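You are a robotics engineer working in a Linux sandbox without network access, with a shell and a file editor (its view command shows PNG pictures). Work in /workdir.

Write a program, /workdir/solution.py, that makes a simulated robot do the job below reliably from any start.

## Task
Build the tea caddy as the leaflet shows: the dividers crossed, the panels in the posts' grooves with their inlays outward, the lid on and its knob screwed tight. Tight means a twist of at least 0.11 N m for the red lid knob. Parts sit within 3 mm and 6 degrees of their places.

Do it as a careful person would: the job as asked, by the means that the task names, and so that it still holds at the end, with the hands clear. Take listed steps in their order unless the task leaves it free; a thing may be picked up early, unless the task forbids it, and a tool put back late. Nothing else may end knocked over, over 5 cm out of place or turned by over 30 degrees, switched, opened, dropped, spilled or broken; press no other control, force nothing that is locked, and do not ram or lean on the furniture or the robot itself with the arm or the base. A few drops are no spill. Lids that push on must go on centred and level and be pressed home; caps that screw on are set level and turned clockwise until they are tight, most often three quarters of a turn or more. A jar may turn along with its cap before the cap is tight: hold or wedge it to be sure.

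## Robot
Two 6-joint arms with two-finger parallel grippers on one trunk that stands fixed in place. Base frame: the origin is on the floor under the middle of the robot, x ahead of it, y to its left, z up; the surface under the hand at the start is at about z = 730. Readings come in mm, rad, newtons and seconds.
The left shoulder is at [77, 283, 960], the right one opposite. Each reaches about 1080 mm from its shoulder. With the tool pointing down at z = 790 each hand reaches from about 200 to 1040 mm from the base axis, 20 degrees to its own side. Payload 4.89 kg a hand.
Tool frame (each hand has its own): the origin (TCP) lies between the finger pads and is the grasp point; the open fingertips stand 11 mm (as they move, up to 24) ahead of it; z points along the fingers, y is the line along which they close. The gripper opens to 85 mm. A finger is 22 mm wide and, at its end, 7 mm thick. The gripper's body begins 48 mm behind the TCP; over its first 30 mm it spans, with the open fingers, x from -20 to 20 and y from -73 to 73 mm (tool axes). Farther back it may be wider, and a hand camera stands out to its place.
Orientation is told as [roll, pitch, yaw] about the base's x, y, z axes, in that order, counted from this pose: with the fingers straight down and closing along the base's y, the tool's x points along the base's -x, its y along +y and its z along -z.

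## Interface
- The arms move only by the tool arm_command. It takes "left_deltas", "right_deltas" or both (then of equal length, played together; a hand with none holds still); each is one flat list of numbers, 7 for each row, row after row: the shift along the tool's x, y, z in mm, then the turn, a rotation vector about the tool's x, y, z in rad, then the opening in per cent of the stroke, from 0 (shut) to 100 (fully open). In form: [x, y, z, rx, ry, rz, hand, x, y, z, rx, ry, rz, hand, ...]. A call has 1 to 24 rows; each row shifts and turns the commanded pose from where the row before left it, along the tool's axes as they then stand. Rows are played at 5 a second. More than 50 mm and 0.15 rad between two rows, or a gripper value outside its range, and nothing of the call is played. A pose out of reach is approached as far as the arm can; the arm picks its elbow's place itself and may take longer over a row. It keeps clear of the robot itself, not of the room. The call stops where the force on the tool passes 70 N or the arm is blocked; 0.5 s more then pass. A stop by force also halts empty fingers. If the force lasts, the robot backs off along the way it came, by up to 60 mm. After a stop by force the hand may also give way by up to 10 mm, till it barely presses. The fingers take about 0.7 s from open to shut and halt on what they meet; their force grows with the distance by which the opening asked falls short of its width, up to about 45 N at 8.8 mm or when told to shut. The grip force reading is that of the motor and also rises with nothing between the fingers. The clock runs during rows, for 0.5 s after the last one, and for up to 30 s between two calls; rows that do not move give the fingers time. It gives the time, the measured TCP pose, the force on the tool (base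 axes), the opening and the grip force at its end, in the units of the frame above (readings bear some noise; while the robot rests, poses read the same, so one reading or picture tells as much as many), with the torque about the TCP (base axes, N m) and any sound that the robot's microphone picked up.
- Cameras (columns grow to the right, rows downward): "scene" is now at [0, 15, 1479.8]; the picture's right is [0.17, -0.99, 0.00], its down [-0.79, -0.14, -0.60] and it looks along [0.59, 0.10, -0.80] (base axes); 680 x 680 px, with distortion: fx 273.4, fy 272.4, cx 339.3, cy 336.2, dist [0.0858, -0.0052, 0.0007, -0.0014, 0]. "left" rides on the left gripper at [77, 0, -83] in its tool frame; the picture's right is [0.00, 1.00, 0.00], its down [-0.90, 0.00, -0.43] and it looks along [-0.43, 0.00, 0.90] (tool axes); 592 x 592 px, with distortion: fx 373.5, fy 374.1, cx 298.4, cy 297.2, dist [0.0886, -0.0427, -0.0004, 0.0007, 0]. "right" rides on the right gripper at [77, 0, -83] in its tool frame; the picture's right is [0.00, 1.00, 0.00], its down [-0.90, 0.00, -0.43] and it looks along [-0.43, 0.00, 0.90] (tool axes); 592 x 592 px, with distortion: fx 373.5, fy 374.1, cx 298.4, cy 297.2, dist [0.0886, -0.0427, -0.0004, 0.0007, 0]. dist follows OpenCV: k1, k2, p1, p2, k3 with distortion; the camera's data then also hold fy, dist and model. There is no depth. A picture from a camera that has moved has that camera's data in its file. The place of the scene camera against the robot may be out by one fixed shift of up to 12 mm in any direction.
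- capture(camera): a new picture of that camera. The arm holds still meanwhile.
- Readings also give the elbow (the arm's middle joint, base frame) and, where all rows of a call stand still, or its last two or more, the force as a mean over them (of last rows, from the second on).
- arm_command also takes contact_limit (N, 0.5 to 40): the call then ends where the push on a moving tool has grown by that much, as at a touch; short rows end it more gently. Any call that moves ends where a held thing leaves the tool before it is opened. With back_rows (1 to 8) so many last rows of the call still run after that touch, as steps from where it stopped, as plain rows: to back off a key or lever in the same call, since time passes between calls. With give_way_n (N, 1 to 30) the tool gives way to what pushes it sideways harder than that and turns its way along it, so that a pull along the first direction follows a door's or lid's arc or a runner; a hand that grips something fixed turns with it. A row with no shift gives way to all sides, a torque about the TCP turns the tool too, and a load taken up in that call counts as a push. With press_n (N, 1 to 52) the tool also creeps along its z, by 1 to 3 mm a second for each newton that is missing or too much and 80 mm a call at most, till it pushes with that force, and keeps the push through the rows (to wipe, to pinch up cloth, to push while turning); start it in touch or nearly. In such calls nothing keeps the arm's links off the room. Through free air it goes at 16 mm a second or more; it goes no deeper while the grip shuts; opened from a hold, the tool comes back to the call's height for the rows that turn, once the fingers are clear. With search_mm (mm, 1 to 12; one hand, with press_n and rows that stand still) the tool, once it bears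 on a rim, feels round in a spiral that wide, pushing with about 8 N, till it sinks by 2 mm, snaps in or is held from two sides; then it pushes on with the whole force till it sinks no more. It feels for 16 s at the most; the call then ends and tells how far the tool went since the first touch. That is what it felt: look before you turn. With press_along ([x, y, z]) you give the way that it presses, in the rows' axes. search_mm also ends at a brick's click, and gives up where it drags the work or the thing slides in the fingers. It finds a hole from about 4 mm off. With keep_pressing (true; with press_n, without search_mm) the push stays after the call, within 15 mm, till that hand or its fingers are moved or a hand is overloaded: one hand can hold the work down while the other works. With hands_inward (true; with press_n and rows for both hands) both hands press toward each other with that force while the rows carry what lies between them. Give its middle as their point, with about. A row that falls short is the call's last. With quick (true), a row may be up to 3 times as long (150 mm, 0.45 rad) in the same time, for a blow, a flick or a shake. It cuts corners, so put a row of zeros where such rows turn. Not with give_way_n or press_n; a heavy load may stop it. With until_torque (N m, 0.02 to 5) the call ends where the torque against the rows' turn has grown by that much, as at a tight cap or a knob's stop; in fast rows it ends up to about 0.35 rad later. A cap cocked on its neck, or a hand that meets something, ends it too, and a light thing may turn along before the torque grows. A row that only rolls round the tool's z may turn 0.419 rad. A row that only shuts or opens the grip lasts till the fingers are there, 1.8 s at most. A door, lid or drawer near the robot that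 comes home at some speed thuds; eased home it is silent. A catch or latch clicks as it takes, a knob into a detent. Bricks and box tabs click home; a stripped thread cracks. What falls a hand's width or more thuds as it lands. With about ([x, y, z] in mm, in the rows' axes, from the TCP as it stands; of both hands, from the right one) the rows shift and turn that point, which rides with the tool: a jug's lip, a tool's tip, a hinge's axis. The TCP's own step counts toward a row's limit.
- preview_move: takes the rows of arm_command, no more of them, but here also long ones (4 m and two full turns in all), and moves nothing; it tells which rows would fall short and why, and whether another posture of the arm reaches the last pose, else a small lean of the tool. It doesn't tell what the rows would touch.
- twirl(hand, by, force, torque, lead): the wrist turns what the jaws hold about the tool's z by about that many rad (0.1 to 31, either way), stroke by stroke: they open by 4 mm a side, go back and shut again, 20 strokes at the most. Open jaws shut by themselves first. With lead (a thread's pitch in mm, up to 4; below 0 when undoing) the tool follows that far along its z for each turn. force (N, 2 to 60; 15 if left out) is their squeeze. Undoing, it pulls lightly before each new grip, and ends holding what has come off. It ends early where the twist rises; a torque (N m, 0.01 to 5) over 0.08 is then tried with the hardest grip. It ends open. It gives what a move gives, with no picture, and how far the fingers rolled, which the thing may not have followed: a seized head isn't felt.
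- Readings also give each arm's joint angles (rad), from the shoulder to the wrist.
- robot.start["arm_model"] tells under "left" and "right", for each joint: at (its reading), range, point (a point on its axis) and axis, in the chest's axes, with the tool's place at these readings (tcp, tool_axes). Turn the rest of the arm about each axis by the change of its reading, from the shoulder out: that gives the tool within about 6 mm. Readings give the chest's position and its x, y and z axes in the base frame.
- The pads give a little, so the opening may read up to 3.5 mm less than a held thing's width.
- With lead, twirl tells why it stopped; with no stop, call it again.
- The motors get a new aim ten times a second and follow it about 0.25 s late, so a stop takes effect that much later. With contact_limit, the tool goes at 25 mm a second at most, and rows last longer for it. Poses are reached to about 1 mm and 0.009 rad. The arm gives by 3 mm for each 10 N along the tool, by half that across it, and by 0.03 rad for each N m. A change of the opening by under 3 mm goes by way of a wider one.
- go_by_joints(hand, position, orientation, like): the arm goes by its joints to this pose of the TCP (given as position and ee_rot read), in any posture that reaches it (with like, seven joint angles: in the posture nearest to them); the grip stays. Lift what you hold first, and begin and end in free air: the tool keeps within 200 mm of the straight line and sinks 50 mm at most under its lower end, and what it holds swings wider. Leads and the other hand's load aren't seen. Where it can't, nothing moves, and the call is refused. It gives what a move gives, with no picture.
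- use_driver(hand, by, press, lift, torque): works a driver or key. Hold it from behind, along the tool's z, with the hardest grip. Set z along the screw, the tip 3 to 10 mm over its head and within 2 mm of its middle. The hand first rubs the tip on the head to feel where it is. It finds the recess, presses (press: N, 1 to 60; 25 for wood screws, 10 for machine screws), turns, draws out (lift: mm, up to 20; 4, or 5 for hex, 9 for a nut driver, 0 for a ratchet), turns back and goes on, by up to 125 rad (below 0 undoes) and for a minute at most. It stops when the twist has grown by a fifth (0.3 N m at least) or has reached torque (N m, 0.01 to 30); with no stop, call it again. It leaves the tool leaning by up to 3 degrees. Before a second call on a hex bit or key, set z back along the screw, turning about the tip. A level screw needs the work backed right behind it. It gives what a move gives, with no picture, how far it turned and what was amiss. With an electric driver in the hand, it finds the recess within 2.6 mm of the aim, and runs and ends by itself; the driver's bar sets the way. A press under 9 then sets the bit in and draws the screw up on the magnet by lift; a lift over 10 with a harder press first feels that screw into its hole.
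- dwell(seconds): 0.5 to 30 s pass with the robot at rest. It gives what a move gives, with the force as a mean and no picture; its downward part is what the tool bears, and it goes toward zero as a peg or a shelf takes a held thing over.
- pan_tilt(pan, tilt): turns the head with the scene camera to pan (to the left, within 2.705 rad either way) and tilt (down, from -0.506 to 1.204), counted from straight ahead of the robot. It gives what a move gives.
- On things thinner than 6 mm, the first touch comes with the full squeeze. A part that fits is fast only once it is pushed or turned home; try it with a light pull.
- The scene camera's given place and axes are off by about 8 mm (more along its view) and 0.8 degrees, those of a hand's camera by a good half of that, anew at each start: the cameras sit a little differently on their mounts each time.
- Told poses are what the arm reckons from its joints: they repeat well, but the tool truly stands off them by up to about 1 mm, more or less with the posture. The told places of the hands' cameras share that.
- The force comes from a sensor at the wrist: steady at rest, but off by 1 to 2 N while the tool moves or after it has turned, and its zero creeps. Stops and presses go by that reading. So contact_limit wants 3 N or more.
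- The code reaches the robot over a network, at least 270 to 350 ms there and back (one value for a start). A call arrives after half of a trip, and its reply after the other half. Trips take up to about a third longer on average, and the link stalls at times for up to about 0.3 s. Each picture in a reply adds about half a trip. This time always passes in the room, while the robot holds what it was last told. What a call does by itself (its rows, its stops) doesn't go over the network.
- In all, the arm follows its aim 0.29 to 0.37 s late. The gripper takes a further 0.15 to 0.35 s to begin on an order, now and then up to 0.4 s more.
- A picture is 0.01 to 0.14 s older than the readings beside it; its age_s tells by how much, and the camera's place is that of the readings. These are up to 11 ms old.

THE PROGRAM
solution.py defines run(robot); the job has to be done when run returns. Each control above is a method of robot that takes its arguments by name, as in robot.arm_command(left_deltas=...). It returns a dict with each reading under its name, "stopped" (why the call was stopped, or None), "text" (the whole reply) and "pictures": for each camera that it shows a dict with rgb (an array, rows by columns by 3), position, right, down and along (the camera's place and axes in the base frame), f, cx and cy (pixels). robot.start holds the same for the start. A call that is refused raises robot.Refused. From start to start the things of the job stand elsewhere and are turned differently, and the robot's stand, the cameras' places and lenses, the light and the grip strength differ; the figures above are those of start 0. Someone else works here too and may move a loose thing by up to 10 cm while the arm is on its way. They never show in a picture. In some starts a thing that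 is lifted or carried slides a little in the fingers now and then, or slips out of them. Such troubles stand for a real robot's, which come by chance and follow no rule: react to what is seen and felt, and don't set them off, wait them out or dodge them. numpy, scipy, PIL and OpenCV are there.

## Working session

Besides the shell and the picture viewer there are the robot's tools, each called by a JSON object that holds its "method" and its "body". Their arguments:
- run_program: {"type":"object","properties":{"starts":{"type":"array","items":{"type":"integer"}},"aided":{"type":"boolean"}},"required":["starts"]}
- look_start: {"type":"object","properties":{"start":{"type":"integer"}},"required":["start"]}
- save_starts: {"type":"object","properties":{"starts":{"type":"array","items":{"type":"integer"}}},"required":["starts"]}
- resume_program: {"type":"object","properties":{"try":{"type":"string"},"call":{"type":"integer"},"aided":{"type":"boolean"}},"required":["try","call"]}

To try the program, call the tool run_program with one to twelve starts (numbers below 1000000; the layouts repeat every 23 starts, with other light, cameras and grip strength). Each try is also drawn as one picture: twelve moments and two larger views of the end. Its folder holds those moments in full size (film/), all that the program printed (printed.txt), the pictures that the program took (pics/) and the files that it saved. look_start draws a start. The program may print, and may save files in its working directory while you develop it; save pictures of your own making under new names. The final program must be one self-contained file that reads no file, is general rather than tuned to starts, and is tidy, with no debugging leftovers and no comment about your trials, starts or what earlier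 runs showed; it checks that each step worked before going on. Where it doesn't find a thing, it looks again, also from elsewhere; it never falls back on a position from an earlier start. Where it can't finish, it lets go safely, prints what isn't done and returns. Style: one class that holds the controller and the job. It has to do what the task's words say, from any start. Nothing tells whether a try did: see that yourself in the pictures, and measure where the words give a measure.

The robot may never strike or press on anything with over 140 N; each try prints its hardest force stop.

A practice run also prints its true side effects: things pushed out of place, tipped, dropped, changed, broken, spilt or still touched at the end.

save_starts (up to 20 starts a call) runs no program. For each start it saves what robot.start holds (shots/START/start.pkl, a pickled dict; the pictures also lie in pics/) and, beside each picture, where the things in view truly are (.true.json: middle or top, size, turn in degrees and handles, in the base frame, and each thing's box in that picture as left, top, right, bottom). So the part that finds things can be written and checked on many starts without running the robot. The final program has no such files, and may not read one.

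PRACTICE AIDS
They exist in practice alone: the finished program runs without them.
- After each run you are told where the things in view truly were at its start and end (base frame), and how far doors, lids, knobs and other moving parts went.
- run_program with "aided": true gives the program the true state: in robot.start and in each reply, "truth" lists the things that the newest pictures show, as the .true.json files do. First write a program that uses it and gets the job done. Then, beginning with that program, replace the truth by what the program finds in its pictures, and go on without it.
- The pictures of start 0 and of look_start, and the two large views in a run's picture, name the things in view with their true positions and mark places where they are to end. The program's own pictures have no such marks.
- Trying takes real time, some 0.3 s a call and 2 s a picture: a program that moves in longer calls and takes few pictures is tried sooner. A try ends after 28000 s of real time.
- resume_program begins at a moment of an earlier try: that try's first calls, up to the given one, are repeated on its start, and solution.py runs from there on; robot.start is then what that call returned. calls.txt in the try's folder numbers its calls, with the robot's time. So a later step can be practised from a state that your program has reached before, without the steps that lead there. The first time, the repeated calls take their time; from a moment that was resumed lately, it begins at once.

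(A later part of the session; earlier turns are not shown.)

```bash
cd /workdir; cat src/a_geo.py src/b_models.py
```

```text
"""Build the tea caddy of the leaflet with one arm and the camera on its hand.

Every thing is a box model with a 4x4 pose in the robot's base frame (mm, rad). Things are found
by their colours and measured by their edges; grasps are searched against the same models.
"""
from itertools import islice, product
from types import SimpleNamespace as Record

import cv2
import numpy as np
from numpy.linalg import inv, norm
from scipy.spatial.transform import Rotation

X, Y, Z = np.eye(3)
QUARTER = np.pi / 2
DEGREE = np.pi / 180


# ---------------------------------------------------------------- geometry

def frame(at=(0, 0, 0), turn=(0, 0, 0)):
    """Poses from places and rotation vectors; either may be a stack."""
    at, turn = np.broadcast_arrays(np.asarray(at, float), np.asarray(turn, float))
    pose = np.tile(np.eye(4), at.shape[:-1] + (1, 1))
    turns = Rotation.from_rotvec(turn.reshape(-1, 3).copy()).as_matrix()
    pose[..., :3, :3] = turns.reshape(at.shape + (3,))
    pose[..., :3, 3] = at
    return pose


def spins(axis, count):
    """Turns about an axis in even steps round the circle."""
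    return frame(turn=np.outer(np.arange(count) * 2 * np.pi / count, axis))


def products(first, second):
    """Every pose of one stack followed by every pose of another."""
    return (np.reshape(first, (-1, 1, 4, 4)) @ np.reshape(second, (-1, 4, 4))).reshape(-1, 4, 4)


def turn_of(matrix):
    return Rotation.from_matrix(matrix[..., :3, :3]).as_rotvec()


def placed(pose, points):
    return points @ np.swapaxes(pose[..., :3, :3], -1, -2) + pose[..., None, :3, 3]


def moved(pose, shift=(0, 0, 0), turn=(0, 0, 0)):
    """A pose shifted, and turned about its own origin, along the base's axes."""
    result = frame(pose[..., :3, 3] + shift, turn)
    result[..., :3, :3] = result[..., :3, :3] @ pose[..., :3, :3]
    return result


def gap_between(first, second):
    """Distance and angle from one pose to another."""
    return norm(first[:3, 3] - second[:3, 3]), norm(turn_of(inv(first) @ second))


def unit(vectors):
    return vectors / (norm(vectors, axis=-1, keepdims=True) + 1e-9)


def dot(first, second):
    return (first * second).sum(-1)


def grid(*values):
    return np.stack(np.meshgrid(*values, indexing="ij"), -1).reshape(-1, len(values)).astype(float)


def box(*spans):
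    """The map from the cube -1..1 onto a box; a span is (low, high) or a half size."""
    low, high = np.array([(-s, s) if np.isscalar(s) else sorted(s) for s in spans], float).T
    return frame((low + high) / 2) @ np.diag([*(high - low) / 2, 1])


CORNERS = grid((-1, 1), (-1, 1), (-1, 1))


def heights(boxes):
    """Lowest and highest z of each box."""
    half = abs(boxes[..., 2, :3]).sum(-1)
    return boxes[..., 2, 3] - half, boxes[..., 2, 3] + half


def inside(boxes, points):
    return (abs(placed(inv(boxes), points)) < 1).all(-1).any(0)


def hidden(boxes, eye, points):
    """Which points lie behind or in a box as seen from the eye."""
    to_cube = inv(boxes)
    start = placed(to_cube, points + 0.8 * unit(eye - points))
    way = placed(to_cube, eye[None]) - start + 1e-12
    one, other = (-1 - start) / way, (1 - start) / way
    enter, leave = np.minimum(one, other).max(-1), np.maximum(one, other).min(-1)
    return ((leave > np.maximum(enter, 0)) & (enter < 1)).any(0)


def clearance(first, second, most=20.0):
    """Least gap between two sets of boxes, by separating axes; below 0 where they overlap."""
    size = [norm(boxes[:, :3, :3], axis=(1, 2)) for boxes in (first, second)]
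    apart = norm(first[:, None, :3, 3] - second[:, :3, 3], axis=-1)
    i, j = np.nonzero(apart < size[0][:, None] + size[1] + most)
    a, b = np.swapaxes(first[i, :3, :3], 1, 2), np.swapaxes(second[j, :3, :3], 1, 2)
    axes = unit(np.hstack([a, b, np.cross(a[:, :, None], b[:, None]).reshape(-1, 9, 3)]))
    spread = abs(axes @ np.swapaxes(np.hstack([a, b]), 1, 2)).sum(-1)
    gaps = abs(dot(axes, (first[i, :3, 3] - second[j, :3, 3])[:, None])) - spread
    return np.where(spread > 0.1, gaps, -np.inf).max(1).min(initial=most)


# ---------------------------------------------------------------- models of the things

# Each colour from light to shade: logarithms of green, red / green and blue / green, less the board's.
COLOURS = {
    "board": [(0.05, 0, 0), (-0.45, 0.01, -0.02)],
    "pale": [(0.5, 0.11, -0.12), (0.2, 0.16, -0.18), (-0.25, 0.19, -0.23)],
    "paper": [(0.4, 0.08, -0.03), (0.05, 0.1, -0.05)],
    "dark": [(-0.45, 0.26, -0.12), (-0.8, 0.32, -0.19), (-1.2, 0.38, -0.27), (-1.8, 0.37, -0.25)],
    "green": [(-0.22, -0.16, -0.15), (-0.33, -0.28, -0.23)],
    "orange": [(-0.03, 0.4, -0.3), (-0.4, 0.47, -0.38), (-0.8, 0.52, -0.45)],
    "red": [(-0.45, 0.69, -0.18), (-0.8, 0.8, -0.25), (-1.3, 0.9, -0.35)],
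    "yellow": [(0, 0.22, -0.7), (-0.7, 0.3, -0.8)],
    "black": [(-1, 0.04, -0.02), (-1.7, 0.07, -0.04)],
}
BEVEL = 0.2


def line(start, end, step=2.0):
    """Rows of a point and the direction there."""
    start, end = np.asarray(start, float), np.asarray(end, float)
    count = max(2, int(norm(end - start) / step))
    points = start + np.outer((np.arange(count) + 0.5) / count, end - start)
    return np.hstack([points, np.tile(unit(end - start), (count, 1))])


def loop(corners):
    return np.vstack([line(a, b) for a, b in zip(corners, np.roll(corners, 1, 0))])


def square(half, z, x=0, y=0):
    return loop(placed(spins(Z, 4), np.array([[half, half, z]]))[:, 0] + (x, y, 0))


def ring(radius, z):
    around = spins(Z, max(8, int(3 * radius)))
    return np.hstack([around[:, :3, 0] * radius + z * Z, around[:, :3, 1]])


def drum(radius, span):
    """Four boxes that together nearly fill a cylinder."""
    return list(spins(Z, 8)[:4] @ box(0.92 * radius, 0.38 * radius, span))


def ridges(boxes, step=2.0):
    """The outer edges of a body made of boxes."""
    boxes, found = np.array(boxes), []
    for solid, axis in product(boxes, range(3)):
        along, *across = np.roll(solid[:3, :3].T, -axis, 0)
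        sides = grid((-1, 1), (-1, 1))
        outward = sides @ unit(np.array(across))
        for middle, out in zip(solid[:3, 3] + sides @ across, outward):
            edge = line(middle - along, middle + along, step)
            filled = sum(inside(boxes, edge[:, :3] + 0.05 * way) for way in outward)
            found.append(edge[filled == 1] - [*BEVEL * out, 0, 0, 0])
    return np.vstack(found)


def skin(profile):
    """Rows of a point and the normal there, on a turned body of (radius, z) corners."""
    corners = [(radius, 0, z) for radius, z in profile]
    rows = np.vstack([line(a, b, 0.8) for a, b in zip(corners, corners[1:])])
    around = spins(Z, 48)
    both = placed(around, rows[:, :3]), placed(around, np.cross(Y, rows[:, 3:]))
    return np.concatenate(both, -1).reshape(-1, 6)


def model(boxes, edges=(), spots=(), curved=np.zeros((0, 6)), **more):
    """spots: pairs of a colour and the points that show it, the most telling first."""
    colours = [list(COLOURS).index(name) for name, points in spots for _ in points]
    return Record(boxes=np.array(boxes), edges=np.vstack([np.zeros((0, 6)), *edges]), curved=curved,
                  spots=np.vstack([np.zeros((0, 3))] + [points for _, points in spots]),
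                  colours=np.array(colours, int), **more)


def base_model():
    """The caddy's base. The middle of its top face is the origin of the whole jig."""
    spans = (-48, -21.75), (-16.25, 16.25), (21.75, 48)
    pads = [box(a, b, (0, 5)) for a in spans for b in spans]
    plate = [box(80, 80, (-16, 0))]
    edges = ridges(plate + pads)
    holes = [square(6.25, 0, x, y) for x, y in grid((-60, 60), (-60, 60))]
    felt = (-44, -26, -11, 11, 26, 44)
    rim = placed(spins(Z, 4), grid((55, 76), (-76, -40, 0, 40), [0])).reshape(-1, 3)
    return model(plate + pads, [edges[edges[:, 2] > -1], *holes],
                 [("green", grid(felt, felt, [5])), ("dark", rim)])


BOARD_TOP, TABLE_TOP, RAIL_HEIGHT = -16.0, -25.0, 9.0
BOARD, TABLE = ((-400, 400), (-110, 190)), ((-660, 524), (-182, 420))
RACK_ROWS = (-65, 3, 71, 139)
RACKS = {"divider": Record(x=-325, length=12, gap=3.2, width=11),
         "panel": Record(x=-185, length=35, gap=4.2, width=12)}


def jig_model():
    """The table and the work board with its chocks, racks and sockets."""
    board = box(*BOARD, (TABLE_TOP, BOARD_TOP))
    fittings = list(spins(Z, 4) @ box((80, 90.5), 25, (BOARD_TOP, BOARD_TOP + 7)))
    fittings += [frame((x, 145, BOARD_TOP)) @ box(16, 16, (0, 11)) for x in (-90, -30, 30, 90)]
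    for rack, y, side in product(RACKS.values(), RACK_ROWS, (-1, 1)):
        rail = box(rack.length, (side * rack.gap, side * rack.width), (0, RAIL_HEIGHT))
        fittings.append(frame((rack.x, y, BOARD_TOP)) @ rail)
    return model([box(*TABLE, (TABLE_TOP - 30, TABLE_TOP)), board, *fittings])


def leaflet_model():
    """A sheet that leans back from the middle of its foot line."""
    lean = frame(turn=-27 * DEGREE * X)
    face = placed(lean, grid((-200, -130, -60, 0, 60, 130, 200), [0], (8, 60, 140, 220, 285)))
    around = np.vstack([grid(np.linspace(-200, 200, 9), [-10], [0]), grid((-225, 225), (0, 20, 40), [0])])
    return model([lean @ box(225, (-5, 10), (0, 305)), box(225, (0, 193), (0, 2))],
                 spots=[("paper", face), ("pale", around)])


FLIPS = frame(turn=np.pi * np.array([0 * X, X, Y, Z]))
UP = dict(zip(("z", "-z", "x", "-x", "y", "-y"),
              frame(turn=QUARTER * np.array([0 * X, 2 * X, -Y, Y, X, -X]))))


def divider_model():
    """Slots up; x runs along it and y through it."""
    prongs = (-55.5, -22), (-16, 16), (22, 55.5)
    boxes = [box(55.5, 2.5, (-20, -0.4))] + [box(span, 2.5, (-0.4, 20)) for span in prongs]
    return model(boxes, [ridges(boxes)],
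                 [("orange", grid((0, -53, -38, 38, 53), [0], (0, -17, -8, 8, 17)))],
                 half=np.array([55.5, 2.5, 20]), alike=FLIPS[:2], rests=("z", "y"))


def panel_model():
    """The inlay is on the -y face."""
    boxes = [box(54.5, 3.5, 28)]
    inlay = loop(np.array([(32.3, -3.5, 0), (0, -3.5, 17), (-32.3, -3.5, 0), (0, -3.5, -17)]))
    spots = np.vstack([grid((0, -20, 20), [0], (24, -24)), grid((-42, 42, -52, 52), [0], (0, -25, 25))])
    return model(boxes, [ridges(boxes), inlay], [("pale", spots)],
                 half=np.array([54.5, 3.5, 28]), alike=FLIPS[[0, 3]], rests=("z", "y"))


def post_model():
    """Tenon down, grooves in the +x and +y faces."""
    body = (-23, 33)
    boxes = [box((-11, 5), (-11, 5), body), box((3.9, 11), (3.9, 11), body), box(6, 6, (-33, -23)),
             box((5, 11), (-11, -3.9), body), box((-11, -3.9), (5, 11), body)]
    spots = np.vstack([grid([0], [0], (0, -30)), grid((-8.5, 8.5), (-8.5, 8.5), (-20, -3, 14, 30))])
    return model(boxes, [ridges(boxes)], [("dark", spots)],
                 half=np.array([11, 11, 33]), alike=products(FLIPS[:2], spins(Z, 4)), rests=("z", "x"))


def lid_model():
    """Cream triangles toward +x and -x; the stud's tip is the top."""
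    plate = [box(75, 75, (-10.75, -2)), box(48.5, 48.5, (-17.5, -10.75))]
    seams = [line((18 * a, 18 * b, -2), (60 * a, 60 * b, -2)) for a, b in grid((-1, 1), (-1, 1))]
    wedge = np.array([(45, 0, -2), (56, 0, -2), (56, 48, -2), (56, -48, -2), (36, 28, -2), (36, -28, -2)])
    wedges = placed(spins(Z, 4), wedge)
    rim = placed(spins(Z, 4), grid([67], (-67, -20, 20), [-2])).reshape(-1, 3)
    return model(plate + drum(22, (-2, 9.5)) + [box(2.5, 2.5, (9.5, 17.5))],
                 [ridges(plate[:1]), square(60, -2), ring(21.8, 9.3), *seams],
                 [("dark", [(7, 0, 9.5), *rim]), ("pale", np.vstack(wedges[::2])),
                  ("orange", np.vstack(wedges[1::2]))],
                 half=np.array([75, 75, 17.5]), alike=FLIPS[:1], rests=("z",))


def knob_model():
    """Foot down."""
    profile = [(10.5, -15), (10.5, -12.5), (8.2, -9.5), (8, -7), (11, -4), (14, -2), (15, 0.5),
               (15, 8), (13.7, 11), (11, 13.5), (6, 14.8), (0, 15)]
    spots = np.vstack([[(0, 0, 3), (0, 0, 13)], ring(12.5, 4)[::5, :3], ring(7, -13)[::5, :3]])
    boxes = (drum(15, (0, 8.5)) + drum(13.5, (-2, 11)) + drum(11, (-4, 13.5)) + drum(8, (-15, 14.3))
             + drum(10.5, (-15, -12.5)))
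    return model(boxes, [ring(10.3, -14.8), ring(3.3, -15)],
                 [("red", spots)], skin(profile), half=np.array([15, 15, 15]), alike=FLIPS[:1],
                 rests=("z", "-z", "x"))


BASE, JIG, LEAFLET = base_model(), jig_model(), leaflet_model()
PARTS = {"lid": lid_model(), "panel": panel_model(), "divider": divider_model(),
         "post": post_model(), "knob": knob_model()}


# ---------------------------------------------------------------- model of the robot

DOWN = frame(turn=np.pi * Y)
CAMERA = frame((77, 0, -83), -25.5 * DEGREE * Y) @ frame(turn=QUARTER * Z)
STROKE = 85.0


def fingertip(gap):
    """How far the fingertips stand ahead of the TCP."""
    return 23.6 - 57.15 * (1 - np.cos(np.arcsin(gap / 114.3 - 0.11)))


def finger_boxes(gap):
    tip, half = fingertip(gap), gap / 2
    finger = np.array([box(11, (half, half + 7.5), (tip - 19, tip)),
                       box(11, (half, half + 14), (tip - 38, tip - 19)),
                       box(14, (half, half + 31), (tip - 58, tip - 38)),
                       box(20, (0, 63 + gap / 8), (-78, -48))])
    return products(spins(Z, 2), finger)


HAND_BOXES = np.array([box(38, 38, (-150, -66)), box(45, 45, (-295, -150)),
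                       box((-56, -30), 17, (-105, -66)), CAMERA @ box(23, 23, (-32, 1))])


def arm_at(tools, side):
    """The places of the arm's joints for TCP poses, and whether it can take them."""
    shoulder = np.array([60, 420 * side, 960.0])
    fingers, thumb = tools[..., :3, 2], tools[..., :3, 0]
    wrist = tools[..., :3, 3] - 242 * fingers
    out = wrist - shoulder
    radius = np.maximum(norm(out[..., :2], axis=-1), 135)
    heading = np.arctan2(out[..., 1], out[..., 0]) + side * np.arcsin(134 / radius)
    ahead = np.stack([np.cos(heading), np.sin(heading), 0 * heading], -1)
    across = np.cross(Z, ahead)
    link = np.cross(fingers, across)
    knuckle = wrist - 100 * unit(link)
    cuff = knuckle + 134 * side * across
    reach = norm(cuff - shoulder, axis=-1)
    rise = (np.arctan2(cuff[..., 2] - shoulder[2], dot(cuff - shoulder, ahead))
            + np.arccos(np.clip((425 ** 2 - 392 ** 2 + reach ** 2) / (850 * reach), -1, 1)))
    elbow = shoulder + 425 * (np.cos(rise)[..., None] * ahead + np.sin(rise)[..., None] * Z)
    roll = np.arctan2(dot(np.cross(link, thumb), fingers), -dot(link, thumb))
    able = ((reach < 808) & (reach > 160) & (radius > 260) & (rise < QUARTER + 0.55)
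            & (abs(roll) < 167 * DEGREE) & (norm(link, axis=-1) > 0.4))
    return Record(joints=(wrist, knuckle, cuff, elbow), heading=heading, roll=roll, reach=reach, able=able)


def link_boxes(tool, side):
    """Boxes round the wrist and the forearm."""
    joints, boxes = arm_at(tool, side).joints, []
    for start, end in zip(joints, joints[1:]):
        way = unit(end - start)
        swing = np.cross(X, way)
        turn = unit(swing) * np.arctan2(norm(swing), way[0])
        boxes.append(frame(start, turn) @ box((-50, norm(end - start) + 50), 50, 50))
    return np.array(boxes)


def lean_of(tools):
    return np.arccos(np.clip(-tools[..., 2, 2], -1, 1))


def tool_line(start, end, side):
    """Poses in row-sized steps from start to end, the wrist rolling the way that it can."""
    def flat(tool):
        tilt = unit(np.cross(-Z, tool[:3, 2])) * lean_of(tool)
        arm = arm_at(tool, side)
        yaw, near = turn_of(frame(turn=-tilt) @ tool @ DOWN)[2], arm.heading + arm.roll
        return np.array([*tool[:3, 3], *tilt[:2], near + (yaw - near + np.pi) % (2 * np.pi) - np.pi])

    a, b = flat(start), flat(end)
    count = int(max(norm((b - a)[:3]) / 42, norm((b - a)[3:]) / 0.125)) + 1
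    steps = np.linspace(a, b, count + 1)[1:]
    return frame(steps[:, :3], steps[:, 3:] * (1, 1, 0)) @ frame(turn=steps[:, 5:] * Z) @ DOWN


def grips(width, closings, anchors, final=(), bite=8.0, angles=spins(Y, 24)):
    """Grasps of one width: the TCP in the part's frame, from all round each closing line.

    The anchor lies between the pads, bite mm behind the fingertips. Only the anchors named in
    final serve to fit the part; all of them serve to move it or to turn it over.
    """
    around = products(closings, angles) @ frame((bite - fingertip(width)) * Z)
    return [Record(pose=frame(anchor) @ pose, width=width, final=index in final, anchor=np.array(anchor))
            for index, anchor in enumerate(anchors) for pose in around]


def plate_grips(half):
    edge = grid((0, -15, 15, -30, 30, -45, 45), [0], (half[2] - 9, 9 - half[2]))
    return (grips(2 * half[1], spins(Z, 2), edge, final=(0, 1))
            + grips(2 * half[2], UP["y"] @ spins(Z, 2), grid((0, -38, 38), [0], [0]), bite=0))


GRIPS = {
    "divider": plate_grips(PARTS["divider"].half),
    "panel": plate_grips(PARTS["panel"].half),
    "post": (grips(22, spins(Z, 4), grid([0], [0], (22, 5, -12)), final=[0], bite=10)
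             + grips(66, UP["y"] @ spins(Z, 2), [(0, 0, 0)])),
    "lid": grips(44, spins(Z, 24), [(0, 0, 4)], final=[0], bite=3.5, angles=DOWN),
    "knob": grips(30, spins(Z, 24), [(0, 0, 4)], final=[0]),
}
```

```bash
cd /workdir; cat src/c_pic.py src/d0_class.py
```

```text
# ---------------------------------------------------------------- pictures

def project(view, points):
    lens = view.lens
    seen = (points - view.pose[:3, 3]) @ view.pose[:3, :3]
    depth = np.maximum(seen[..., 2], 1)
    x, y = seen[..., 0] / depth, seen[..., 1] / depth
    k1, k2, p1, p2, k3 = lens.dist
    r = np.minimum(x * x + y * y, 2)
    bend = 1 + r * (k1 + r * (k2 + r * k3))
    return np.stack([lens.f * (x * bend + 2 * p1 * x * y + p2 * r + 2 * p2 * x * x) + lens.cx,
                     lens.fy * (y * bend + 2 * p2 * x * y + p1 * r + 2 * p1 * y * y) + lens.cy], -1)


def in_picture(view, pixels, border=4):
    return ((pixels > border) & (pixels < np.array(view.image.shape[1::-1]) - border - 1)).all(-1)


def sample(image, pixels):
    return cv2.remap(image, pixels.astype(np.float32), None, cv2.INTER_LINEAR,
                     borderMode=cv2.BORDER_REPLICATE)


def smooth(view):
    return cv2.GaussianBlur(view.image.astype(np.float32), (0, 0), 0.7)


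def tint(rgb):
    red, green, blue = np.moveaxis(np.log(rgb.astype(np.float32) + 4), -1, 0)
    return np.stack([green, red - green, blue - green], -1)


def colour_votes(image, board_tint):
    """For each colour and each second pixel: from -1, surely not it, to 1. Glare counts as pale."""
    small = cv2.GaussianBlur(image, (0, 0), 0.9)[::2, ::2]
    spread = np.float32([0.22, 0.05, 0.055])
    tints = np.moveaxis((tint(small) - board_tint) / spread, -1, 0).copy()
    misfit = np.array([np.min([((tints - shade[:, None, None]) ** 2).sum(0)
                               for shade in np.float32(shades) / spread], 0)
                       for shades in COLOURS.values()])
    likely = (1 + misfit / 4) ** -3.5
    votes = np.clip(2.5 * likely / (likely.max(0) + 1e-3) - 1, -1, 1)
    glare = (small[..., 0] > 250) & (small[..., 1] > 215)
    votes[:, glare] = [[{"pale": 1, "paper": 0}.get(name, -1)] for name in COLOURS]
    return votes.astype(np.float16)


def covered(view, boxes, grow=3):
    """Mask, at half size, of the pixels that the boxes cover."""
    mask = np.zeros(view.votes.shape[1:], np.uint8)
    points = placed(boxes, grid(*[(-1, 0, 1)] * 3))
    ahead = (points - view.pose[:3, 3]) @ view.pose[:3, 2] > 10
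    for pixels, use in zip(np.clip(project(view, points) / 2, -3000, 3000).astype(np.int32), ahead):
        if use.sum() > 2:
            cv2.fillConvexPoly(mask, cv2.convexHull(pixels[use]), 1)
    return cv2.dilate(mask, np.ones((grow, grow), np.uint8)) > 0


def colour_score(shape, poses, polls, spots=slice(None)):
    """How well the polls, pairs of a view and its votes, show the shape at each pose: 1 at best."""
    points, colours = placed(poses, shape.spots[spots]), shape.colours[spots]
    total = weight = 0
    for view, votes in polls:
        pixels = project(view, points)
        cells = np.clip(pixels / 2 + 0.5, 0, np.array(votes.shape[:0:-1]) - 1).astype(int)
        cast = votes[colours, cells[..., 1], cells[..., 0]] * in_picture(view, pixels)
        total = total + cast.sum(-1, dtype=float)
        weight = weight + abs(cast).sum(-1, dtype=float)
    return total / (weight + 0.4 * len(colours))


def edge_pixels(view, poses, edges):
    """Where edge points fall in the picture, and the normals of the edges there."""
    pixels = project(view, placed(poses, edges[:, :3]))
    along = unit(project(view, placed(poses, edges[:, :3] + 0.2 * edges[:, 3:])) - pixels)
    return pixels, along[..., ::-1] * (-1, 1)


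def contrast(one_side, other_side):
    """The step between two colours, 1 for a clear edge."""
    return norm(one_side - other_side, axis=-1) / (4 + 0.05 * norm(one_side + other_side, axis=-1))


def edge_score(view, image, poses, edges, width=1.0):
    """For each pose, the edge points that the picture bears out, less a toll for every point."""
    if not len(edges):
        return np.zeros(len(poses))
    pixels, normals = edge_pixels(view, poses, edges)
    step = contrast(sample(image, pixels + width * normals), sample(image, pixels - width * normals))
    return (step / (step + 0.6) - 0.35).sum(-1)


def nearest_edges(image, pixels, normals, radius):
    """Offset along each normal to the best edge within the radius, and the trust in it."""
    offsets = np.arange(-radius - 1, radius + 1.1, 0.5)
    across = pixels[:, None] + offsets[:, None] * normals[:, None]
    along = normals[:, None, ::-1] * (-1, 1)
    profile = sum(sample(image, across + k * along) for k in (-1, 0, 1)) / 3
    slope = norm(profile[:, 2:] - profile[:, :-2], axis=-1)
    before, here, after, offsets = slope[:, :-2], slope[:, 1:-1], slope[:, 2:], offsets[2:-2]
    strength = np.minimum(2 * contrast(profile[:, 3:-1], profile[:, 1:-3]), 2)
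    strength *= (here >= before) & (here >= after)
    best = np.arange(len(pixels)), (strength * np.exp(-(offsets / radius) ** 2)).argmax(1)
    peak = 0.25 * (before - after)[best] / np.minimum((before - 2 * here + after)[best], -1e-6)
    return offsets[best[1]] + np.clip(peak, -0.5, 0.5), np.clip(strength[best] - 0.2, 0, 1)


# ---------------------------------------------------------------- the controller and the job

SURFACE = 730.0                                   # about the table's height
SWAY = (0.3, 0.3, 0.3, 0.001, 0.001, 0.001)       # error of a camera's told pose
TURN_STEP = 0.5 * DEGREE                          # the arm takes whole millimetres and half degrees
FINGER_PLAY = 7.0                                 # between an open finger and the part
TWIST = 0.17                                      # N m, to tighten the knob
HOPS = [(0, 0), (0, 0.5), (0, -0.5), (0.6, 0), (-0.6, 0), (0.6, 0.6), (-0.6, -0.6), (0.6, -0.6),
        (-0.6, 0.6), (0, 1.2), (0, -1.2), (1.3, 0), (-1.3, 0)]


class Mishap(Exception):
    """A step did not go as planned."""


class CaddyBuilder:
    def __init__(self, robot):
        self.robot, self.reading = robot, robot.start
        self.random = np.random.default_rng(0)
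        self.side, self.opening, self.held = 1, STROKE, None
        self.mount, self.bias = np.zeros(6), np.zeros((2, 3))
        self.board_tint = np.array([4.85, -0.02, -0.07])
        self.base = Record(shape=BASE, pose=None)
        self.leaflet = Record(shape=LEAFLET, pose=None)
        self.parts = [Record(kind=kind, shape=shape, pose=None, step=None) for kind, shape in PARTS.items()
                      for _ in range(1 if kind in ("lid", "knob") else 4)]

    # ------------------------------------------------------------ moving

    @property
    def hand(self):
        return "left" if self.side > 0 else "right"

    @property
    def gap(self):
        return float(np.clip(self.reading[self.hand + "_finger_gap"], 0, STROKE))

    @property
    def told_tool(self):
        turn = Rotation.from_euler("xyz", self.reading[self.hand + "_ee_rot"]).as_rotvec()
        return frame(self.reading[self.hand + "_position"], turn) @ DOWN

    @property
    def tool(self):
        """The TCP's pose, set right by the last picture."""
        return moved(self.told_tool, *self.bias)

    def play(self, poses, **options):
        """Lead the TCP through the poses; return why the arm stopped short, or None."""
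        steps = inv(np.array([self.tool, *poses[:-1]])) @ np.array(poses)
        rows = np.column_stack([steps[:, :3, 3], turn_of(steps),
                                np.full(len(steps), 100 * self.opening / STROKE)])
        for first in range(0, len(rows), 24):
            deltas = {self.hand + "_deltas": rows[first:first + 24].ravel().tolist()}
            self.reading = self.robot.arm_command(**deltas, **options)
            if self.reading["stopped"]:
                break
        if self.held:
            self.held.pose = self.tool @ self.held.grip
            if self.gap < 0.6 * self.held.width:
                part, self.held = self.held, None
                raise Mishap(f"the {part.kind} slipped out of the fingers")
        return self.reading["stopped"]

    def glide(self, poses):
        """A move through free air."""
        stopped = self.play(poses)
        if stopped:
            raise Mishap(stopped)

    def grip(self, opening):
        self.opening = float(np.clip(opening, 0, STROKE))
        self.play([self.tool])

    def rise(self, height):
        count = int(height // 30) + 1
        self.glide(moved(self.tool, np.outer(np.ceil(np.arange(1, count + 1) * height / count), Z)))

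    def lower(self, steps, limit):
        """Go down by these steps, in whole millimetres; return whether something was touched."""
        return bool(self.play(moved(self.tool, -np.outer(np.cumsum(steps), Z)), contact_limit=limit))

    def load(self):
        """The boxes of the hand and of what it holds, in the tool's frame."""
        held = [self.held.grip @ self.held.shape.boxes] if self.held else []
        return np.vstack([finger_boxes(self.gap), finger_boxes(self.opening), HAND_BOXES, *held])

    def lifted(self, tools):
        """The poses, raised where need be so that hand and load pass over every part."""
        tops = heights(self.solids(self.leaflet, self.held))[1]
        ceiling = max(tops.max(), self.base.pose[2, 3] + 55) + 18
        lowest = heights(tools[..., None, :, :] @ self.load())[0].min(-1)
        return moved(tools, np.maximum(ceiling - lowest, 0)[..., None] * Z)

    def passable(self, tools):
        leaflet, load = self.leaflet.pose @ LEAFLET.boxes, self.load()
        return all(clearance(np.vstack([tool @ load, link_boxes(tool, self.side)]), leaflet) > 4
                   for tool in tools)

    def travel(self, goal):
        """Go up, then over everything to above the goal, round the leaflet if need be."""
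        start, end = self.lifted(self.tool), self.lifted(goal)
        if start[2, 3] > self.tool[2, 3] + 3:
            self.rise(start[2, 3] - self.tool[2, 3])
        middle = tool_line(start, end, self.side)
        middle = middle[len(middle) // 2]
        detours = [[moved(middle, self.base.pose[:3, :3] @ (0, -aside, up))]
                   for aside, up in ((60, 0), (130, 0), (130, 120), (220, 120))]
        for detour in [[]] + detours:
            stations = [self.tool, *detour, end]
            path = self.lifted(np.vstack([tool_line(a, b, self.side)
                                          for a, b in zip(stations, stations[1:])]))
            if self.passable(path[:-1]):
                ahead = [self.tool, *path]
                return self.glide(np.vstack([tool_line(a, b, self.side) for a, b in zip(ahead, path)]))
        raise Mishap("there is no free way past the leaflet")

    def park(self):
        """Lift the hand and draw it back to its own side."""
        self.opening = STROKE
        high = moved(self.tool, Z * max(0, 1080 - self.tool[2, 3]))
        rest = frame((450, 420 * self.side, 1080)) @ DOWN
        self.glide([*tool_line(self.tool, high, self.side), *tool_line(high, rest, self.side)])
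```

```bash
cd /workdir; cat src/d_eyes.py src/e_look.py
```

```text
    # ------------------------------------------------------------ seeing

    def make_view(self, picture, mount):
        axes = np.array([picture["right"], picture["down"], picture["along"]]).T
        told = frame(picture["position"], turn_of(axes))
        lens = Record(f=picture["f"], fy=picture.get("fy", picture["f"]), cx=picture["cx"],
                      cy=picture["cy"], dist=picture.get("dist", np.zeros(5)))
        return Record(image=np.asarray(picture["rgb"], np.uint8), lens=lens, told=told,
                      pose=told @ frame(mount[:3], mount[3:]), sway=np.zeros(6),
                      fingers=np.zeros((0, 4, 4)))

    def grade(self, view):
        """Sort the picture's pixels into colours, with the work board as the grey card."""
        points = placed(self.base.pose, grid(np.arange(-380, 400, 20), np.arange(-90, 180, 20),
                                             [BOARD_TOP]))
        pixels = project(view, points)
        bare = in_picture(view, pixels)
        bare[bare] = ~hidden(np.vstack([self.solids(), view.fingers]), view.pose[:3, 3], points[bare])
        if bare.sum() >= 20:
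            self.board_tint = np.median(tint(sample(view.image, pixels[None, bare])[0]), 0)
        view.votes = colour_votes(view.image, self.board_tint)

    def solids(self, *without):
        """The boxes of all things whose place is known."""
        return np.vstack([self.base.pose @ JIG.boxes] + [
            thing.pose @ thing.shape.boxes for thing in (self.base, self.leaflet, *self.parts)
            if thing.pose is not None and not any(thing is other for other in without)])

    def polls(self, thing, views):
        """The views' colour votes, without those that other things or the background explain."""
        table, board, *others = self.solids(thing)
        cells = frame(grid(np.linspace(-0.875, 0.875, 8), np.linspace(-0.75, 0.75, 4), [1]))
        tiles, pale, polls = cells @ box(0.125, 0.25, 0.001), list(COLOURS).index("pale"), []
        for view in views:
            votes = view.votes * ~covered(view, np.vstack([others, view.fingers]))
            votes[(votes > 0) & ~covered(view, table @ tiles, 1)] = 0
            votes[pale][(votes[pale] > 0) & ~covered(view, board @ tiles, 1)] = 0
            polls.append((view, votes))
        return polls

    def outline(self, thing, view):
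        """The thing's edge points, in its own frame, that the view should show."""
        eye, shape = view.pose[:3, 3], thing.shape
        sight = unit(placed(inv(thing.pose), eye[None]) - shape.curved[:, :3])
        rim = abs(dot(sight, shape.curved[:, 3:])) < 0.07
        contour = np.hstack([shape.curved[rim, :3], unit(np.cross(sight, shape.curved[:, 3:]))[rim]])
        edges = np.vstack([shape.edges, contour])
        points = placed(thing.pose, edges[:, :3])
        pixels = project(view, points)
        shown = in_picture(view, pixels)
        boxes = np.vstack([self.solids(thing), thing.pose @ shape.boxes, view.fingers])
        shown[shown] = ~hidden(boxes, eye, points[shown])
        return edges[shown][np.unique(pixels[shown] // 3 @ (1, 1000), return_index=True)[1]]

    def fit(self, thing, views, slack=0, sway=0, mount=0, axes=np.eye(3), radii=(6, 4, 2, 2)):
        """Lay the thing's edges on those in the pictures, and return the edge score.

        slack, sway and mount are the expected errors (3 shifts, 3 turns) of the thing's pose along
        the axes, of each view's pose and of the camera's mount; what has none stays as it is.
        thing.seen then tells whether the pictures bear the thing out.
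        """
        start = thing.pose
        spread = np.concatenate([np.zeros(6) + s for s in [slack, mount] + [sway] * len(views)])
        state = np.concatenate([np.zeros(6), self.mount] + [view.sway for view in views])
        shown = [(i, view, smooth(view), edges) for i, view in enumerate(views)
                 if len(edges := self.outline(thing, view))]
        for radius in radii if shown else ():
            slopes, offsets, trust = [], [], []
            for i, view, image, edges in shown:
                points = placed(thing.pose, edges[:, :3])
                pixels, normals = edge_pixels(view, thing.pose, edges)
                pull = dot(project(view, points + 0.1 * np.eye(3)[:, None]) - pixels, normals).T / 0.1
                own, seen = (np.hstack([pull @ turn, np.cross(points - pivot[:3, 3], pull) @ turn])
                             for pivot, turn in ((thing.pose, axes), (view.pose, view.pose[:3, :3])))
                slope = np.zeros((len(edges), len(state)))
                slope[:, :6], slope[:, 6:12], slope[:, 12 + 6 * i:18 + 6 * i] = own, -seen, -seen
                slopes.append(slope * spread)
                for store, found in zip((offsets, trust), nearest_edges(image, pixels, normals, radius)):
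                    store.append(found)
            slopes, offsets, trust = np.vstack(slopes), np.hstack(offsets), np.hstack(trust)
            prior = np.divide(state, spread, out=np.zeros_like(state), where=spread > 0)
            step = np.zeros_like(state)
            for scale in (radius, radius / 2, radius / 3, radius / 3):
                weighted = slopes.T * trust / (1 + ((offsets - slopes @ step) / scale) ** 2) ** 2
                step = np.linalg.solve(weighted @ slopes + np.eye(len(state)), weighted @ offsets - prior)
            state = state + step * spread
            thing.pose, self.mount = moved(start, axes @ state[:3], axes @ state[3:6]), state[6:12]
            if np.any(sway):
                for view, own_sway in zip(views, state[12:].reshape(-1, 6)):
                    view.sway = own_sway
                    view.pose = view.told @ frame(*np.split(self.mount + own_sway, 2))
        score = sum(edge_score(view, image, thing.pose[None], edges)[0] for _, view, image, edges in shown)
        thing.seen = score > 5 + 0.08 * sum(len(edges) for *_, edges in shown)
        return score

    def climb(self, score, pose, spread, axes=np.eye(3), rounds=5, count=250):
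        """Random search for the best scoring pose near the given one."""
        for shrink in 0.6 ** np.arange(rounds):
            steps = self.random.normal(size=(count, 6)) * spread * shrink
            steps[0] = 0
            tries = moved(pose, steps[:, :3] @ axes.T, steps[:, 3:] @ axes.T)
            scores = score(tries)
            pose = tries[scores.argmax()]
        return pose, scores.max()

    def board_in(self, view):
        """Rough pose of the base in a scene picture, or None: green felt, dark rim, grey board."""
        def tints(points):
            pixels = project(view, points)
            return tint(sample(view.image, pixels)), in_picture(view, pixels)

        def score(poses):
            found, valid = tints(placed(poses, spots))
            errors = found - expected
            errors = (errors - np.median(errors, 1, keepdims=True)) / (0.4, 0.08, 0.08)
            return (valid / (1 + dot(errors, errors))).mean(1)

        xs = np.linspace(-385, 385, 12)
        swatches = {"green": grid((-30, 0, 30), (-30, 0, 30), [5]),
                    "dark": placed(spins(Z, 4), grid([66], (-66, -22, 22), [0])).reshape(-1, 3),
                    "board": grid(xs, (-98, 176), [BOARD_TOP]),
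                    "pale": grid(xs, (-130, 210), [TABLE_TOP])}
        spots = np.vstack(list(swatches.values()))
        expected = np.array([COLOURS[name][name == "pale"] for name in swatches for _ in swatches[name]])
        places = grid(np.arange(250, 1150, 12), np.arange(-800, 800, 12), [SURFACE - TABLE_TOP])
        felt, valid = tints(places[:, None] + swatches["green"])
        redder = tints(places[:, None] + swatches["dark"])[0][..., 1].mean(1) - felt[..., 1].mean(1)
        tries = products(frame(places[np.argsort(-redder * valid.all(1))[:60]]), spins(Z, 72))
        pose, quality = self.climb(score, tries[score(tries).argmax()], (6, 6, 0, 0, 0, 0.03))
        return pose if quality > 0.3 else None

    def sight_base(self, view):
        """Set the view's pose by the base in it, and return where the view first put the base."""
        def score(poses):
            return colour_score(BASE, poses, [(view, view.votes)])

        before = view.pose
        tries = moved(self.base.pose, grid(np.arange(-60, 61, 5), np.arange(-60, 61, 5), [0]))
        seen, quality = self.climb(score, tries[score(tries).argmax()], (4, 4, 3, 0, 0, 0.04))
        if quality < 0.3:
            return None
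        view.pose = self.base.pose @ inv(seen) @ view.pose
        offset = inv(view.told) @ view.pose
        view.sway = np.hstack([offset[:3, 3], turn_of(offset)]) - self.mount
        self.fit(self.base, [view], sway=[30] * 3 + [0.1] * 3, radii=(8, 5, 3))
        return before @ inv(view.pose) @ self.base.pose

    def calibrate(self, views):
        """Fit the base's pose and the camera's mount to views from all round the base."""
        for slack, radii in (((30, 30, 5, 0, 0, 0.1), (3, 3, 2)), ((3, 3, 3, 0, 0, 0.01), (2, 2))):
            self.fit(self.base, views, slack, SWAY, [6] * 3 + [0.012] * 3, radii=radii)

    def find_leaflet(self, views):
        """The leaflet stands on the table behind the board."""
        def score(poses):
            return colour_score(LEAFLET, poses, polls)

        polls = [(view, view.votes * ~covered(view, view.fingers)) for view in views]
        places = frame(grid(np.arange(-300, 301, 25), np.arange(200, 451, 15), [TABLE_TOP]))
        tries = self.base.pose @ products(places, frame(turn=np.outer(np.linspace(-0.6, 0.6, 13), Z)))
        pose, quality = self.climb(score, tries[score(tries).argmax()], (12, 8, 0, 0, 0, 0.05))
        if quality > 0.4:
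            self.leaflet.pose = pose

    def ground(self, step):
        """Points on the table, the board and the base where a part's middle may rest."""
        places, points = grid(*[np.arange(*span, step) for span in TABLE]), []
        for spans, top in ((((-48, 48),) * 2, 5), (((-80, 80),) * 2, 0), (BOARD, BOARD_TOP),
                           (TABLE, TABLE_TOP)):
            beyond = (abs(places - np.mean(spans, 1)) - np.ptp(spans, 1) / 2).max(1)
            points.append(np.insert(places[beyond < 7], 2, top, axis=1))
            places = places[beyond > 0]
        return placed(self.base.pose, np.vstack(points))

    def rack_poses(self, part):
        """The poses in which the part stands in a rack of its kind."""
        if part.kind not in RACKS:
            return np.zeros((0, 4, 4))
        places = grid([RACKS[part.kind].x], RACK_ROWS, [BOARD_TOP + part.shape.half[2]])
        return self.base.pose @ frame(places)

    def search(self, part, views, near=None, within=np.inf):
        """Poses in which the part's colours show in the views, one for each way of resting."""
        def score(poses, spots=slice(None)):
            return colour_score(part.shape, poses, polls, spots)

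        polls, found = self.polls(part, views), []
        ground = self.ground(6)
        if near is not None:
            ground = ground[norm(ground[:, :2] - near[:2], axis=1) < within]
        for rest in part.shape.rests if len(ground) else ():
            places = frame(ground + Z * (abs(UP[rest][2, :3]) @ part.shape.half))
            likely = places[np.argsort(-score(places @ UP[rest], slice(1)))[:300]]
            tries = np.vstack([products(likely, spins(Z, 24) @ UP[rest]), self.rack_poses(part)])
            found.append(self.climb(score, tries[score(tries).argmax()], (3, 3, 0, 0, 0, 0.12)))
        found.sort(key=lambda pair: -pair[1])
        return [pose for pose, quality in found if quality > max(0.4, found[0][1] - 0.2)
                and gap_between(pose, found[0][0])[0] < 40]

    def settle(self, part, views, spread, slack, axes=np.eye(3)):
        """Measure a part whose pose is known to about the spread; return its edge score."""
        def score(poses):
            return sum(edge_score(view, image, poses, edges, 1.5) for view, image, edges in shown)

        shown = [(view, smooth(view), self.outline(part, view)) for view in views]
        part.pose, _ = self.climb(score, part.pose, spread, axes, rounds=4, count=200)
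        return self.fit(part, views, slack, axes=axes, radii=(4, 3, 2))

    def track(self, part, view, spread, slack, axes=np.eye(3)):
        """Measure a part that should be where it is thought to be, but may have shifted."""
        start = part.pose
        score = self.fit(part, [view], slack, axes=axes, radii=(5, 3, 2))
        steady, part.pose = (part.pose, part.seen), start
        if self.settle(part, [view], spread, slack, axes) < score + 3 + 0.05 * abs(score):
            part.pose, part.seen = steady

    def recognise(self, part, views, poses):
        """Give the part the pose, of these and their look-alikes, that the edges bear out best."""
        part.pose, results = poses[0], []
        views = sorted(views, key=lambda view: -len(self.outline(part, view)))[:4]
        for part.pose in products(poses, part.shape.alike):
            spread = (1.5, 1.5, 0, 0, 0, 3 / part.shape.half[:2].max())
            score = self.settle(part, views, spread, (3, 3, 2, 0.06, 0.06, 0.2))
            results.append((score, part.pose, part.seen))
        _, part.pose, part.seen = max(results, key=lambda result: result[0])

    # ------------------------------------------------------------ looking

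    def adopt(self, view):
        """Take the tool's pose from the view's."""
        tool, told = view.pose @ inv(CAMERA @ frame(self.mount[:3], self.mount[3:])), self.told_tool
        self.bias = tool[:3, 3] - told[:3, 3], turn_of(tool @ inv(told))
        view.fingers = tool @ finger_boxes(self.gap)
        if self.held:
            self.held.pose = tool @ self.held.grip

    def look(self, by_base=False):
        """A picture from where the hand is; by_base makes the base in it the measure of all."""
        picture = self.robot.capture(camera=self.hand)["pictures"][self.hand]
        view = self.make_view(picture, self.mount)
        self.adopt(view)
        if by_base:
            self.fit(self.base, [view], sway=3 * np.array(SWAY), radii=(5, 3, 2))
            self.adopt(view)
        self.grade(view)
        return view

    def bearing(self, point):
        """The direction from the shoulder to a point."""
        return np.arctan2(point[1] - 420 * self.side, point[0] - 60)

    def look_at(self, point, distance, bearing, dip, subject=None, by_base=False):
        """A picture of a point, from as near to the wanted direction as the arm can get."""
        changes = grid(np.arange(-120, 121, 12) * DEGREE, np.arange(-24, 33, 8) * DEGREE, (1, 0.8, 1.25))
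        changes = changes[np.argsort(abs(changes - (0, 0, 1)) @ (1, 1.5, 1.5))]
        tools = (frame(point, np.outer(bearing + changes[:, 0], Z))
                 @ frame(turn=np.outer(dip + changes[:, 1] - QUARTER, Y)) @ DOWN
                 @ frame(np.outer(-distance * changes[:, 2], Z), QUARTER * Z) @ inv(CAMERA))
        self.opening, solids = STROKE, self.solids(subject, self.base)
        tools = self.lifted(tools)
        arm = arm_at(tools, self.side)
        for tool in tools[arm.able & (arm.reach < 795) & (abs(arm.roll) < 2.6) & (lean_of(tools) < 0.9)]:
            blocked = subject and hidden(solids, (tool @ CAMERA)[:3, 3], point[None] + 10 * Z)[0]
            if not blocked and self.passable([tool]):
                self.travel(tool)
                return self.look(by_base)
        raise Mishap("no viewpoint is in reach")

    def find_board(self):
        """Find the base with the head camera, choose the arm for the job and park the other."""
        picture = self.robot.start["pictures"]["scene"]
        for pan in (0.0, 0.6, -0.6, None):
            self.base.pose = self.board_in(self.make_view(picture, np.zeros(6)))
            if self.base.pose is not None:
                break
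            if pan is None:
                raise Mishap("the work board was not found")
            for self.side in (1, -1):
                self.park()
            self.reading = self.robot.pan_tilt(pan=pan, tilt=0.9)
            picture = self.robot.capture(camera="scene")["pictures"]["scene"]
        self.side = -1 if self.base.pose[1, 3] > 0 else 1
        self.park()
        self.side = -self.side
        # Until the leaflet is found it may stand anywhere behind the board.
        self.leaflet.pose = self.base.pose @ frame((0, 240, TABLE_TOP)) @ np.diag([1.6, 1, 1, 1])

    def circle_base(self):
        """Views from all round the base, which fix its pose and the camera's mount."""
        views = []
        for turn, dip, distance in ((0, 65, 300), (-90, 82, 240), (-90, 48, 240), (0, 45, 240),
                                    (90, 48, 240), (90, 82, 240)):
            middle = self.base.pose[:3, 3]
            view = self.look_at(middle, distance, self.bearing(middle) + turn * DEGREE, dip * DEGREE)
            seen = self.sight_base(view)
            if seen is not None and not views:
                self.base.pose = frame([*seen[:2, 3], middle[2]], turn_of(seen) * Z)
                seen = self.sight_base(view)
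            if seen is not None:
                views.append(view)
        if len(views) < 4:
            raise Mishap("the hand camera does not show the base")
        self.calibrate(views)
        return views

    def sweep(self, turn=0):
        """Views of the whole table: where each aims and which way it looks, in the jig's frame."""
        aims = ((400, -50, 125), (210, -80, 125), (-20, -110, 115), (-255, -50, 115), (-255, 100, 130),
                (-220, 210, 170), (-20, 230, 150), (190, 210, 170), (400, 180, 160))
        yaw = turn_of(self.base.pose)[2]
        return [self.look_at(placed(self.base.pose, np.array([[x, y, 0]]))[0], 330,
                             yaw + (bearing + turn) * DEGREE, 55 * DEGREE) for x, y, bearing in aims]

    def take_stock(self, views):
        """Find every part that is not built in yet."""
        self.find_leaflet(views)
        loose = [part for part in self.parts if not part.step]
        for part in loose:
            part.pose = None
        for part in loose:
            poses = self.search(part, views)
            if poses:
                self.recognise(part, views, poses)
                if not part.seen:
                    part.pose = None

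    def find(self, part):
        """Look closely at a part from two sides, and farther round if it is not where it was."""
        known = part.pose
        place = known[:3, 3]
        for distance, within in ((190, 120), (300, 250), (190, 120)):
            views = [self.look_at(place, distance, self.bearing(place) + turn * DEGREE, 52 * DEGREE, part)
                     for turn in (-45, 45)]
            poses = self.search(part, views, place, within)
            if poses:
                self.recognise(part, views, poses)
            if poses and part.seen:
                if norm(part.pose[:2, 3] - place[:2]) < 50 and distance < 200:
                    return
                known, place = part.pose, part.pose[:3, 3]
            elif distance > 200:
                break
            part.pose = known
        part.pose = None
        raise Mishap(f"the {part.kind} is not where it was")
```

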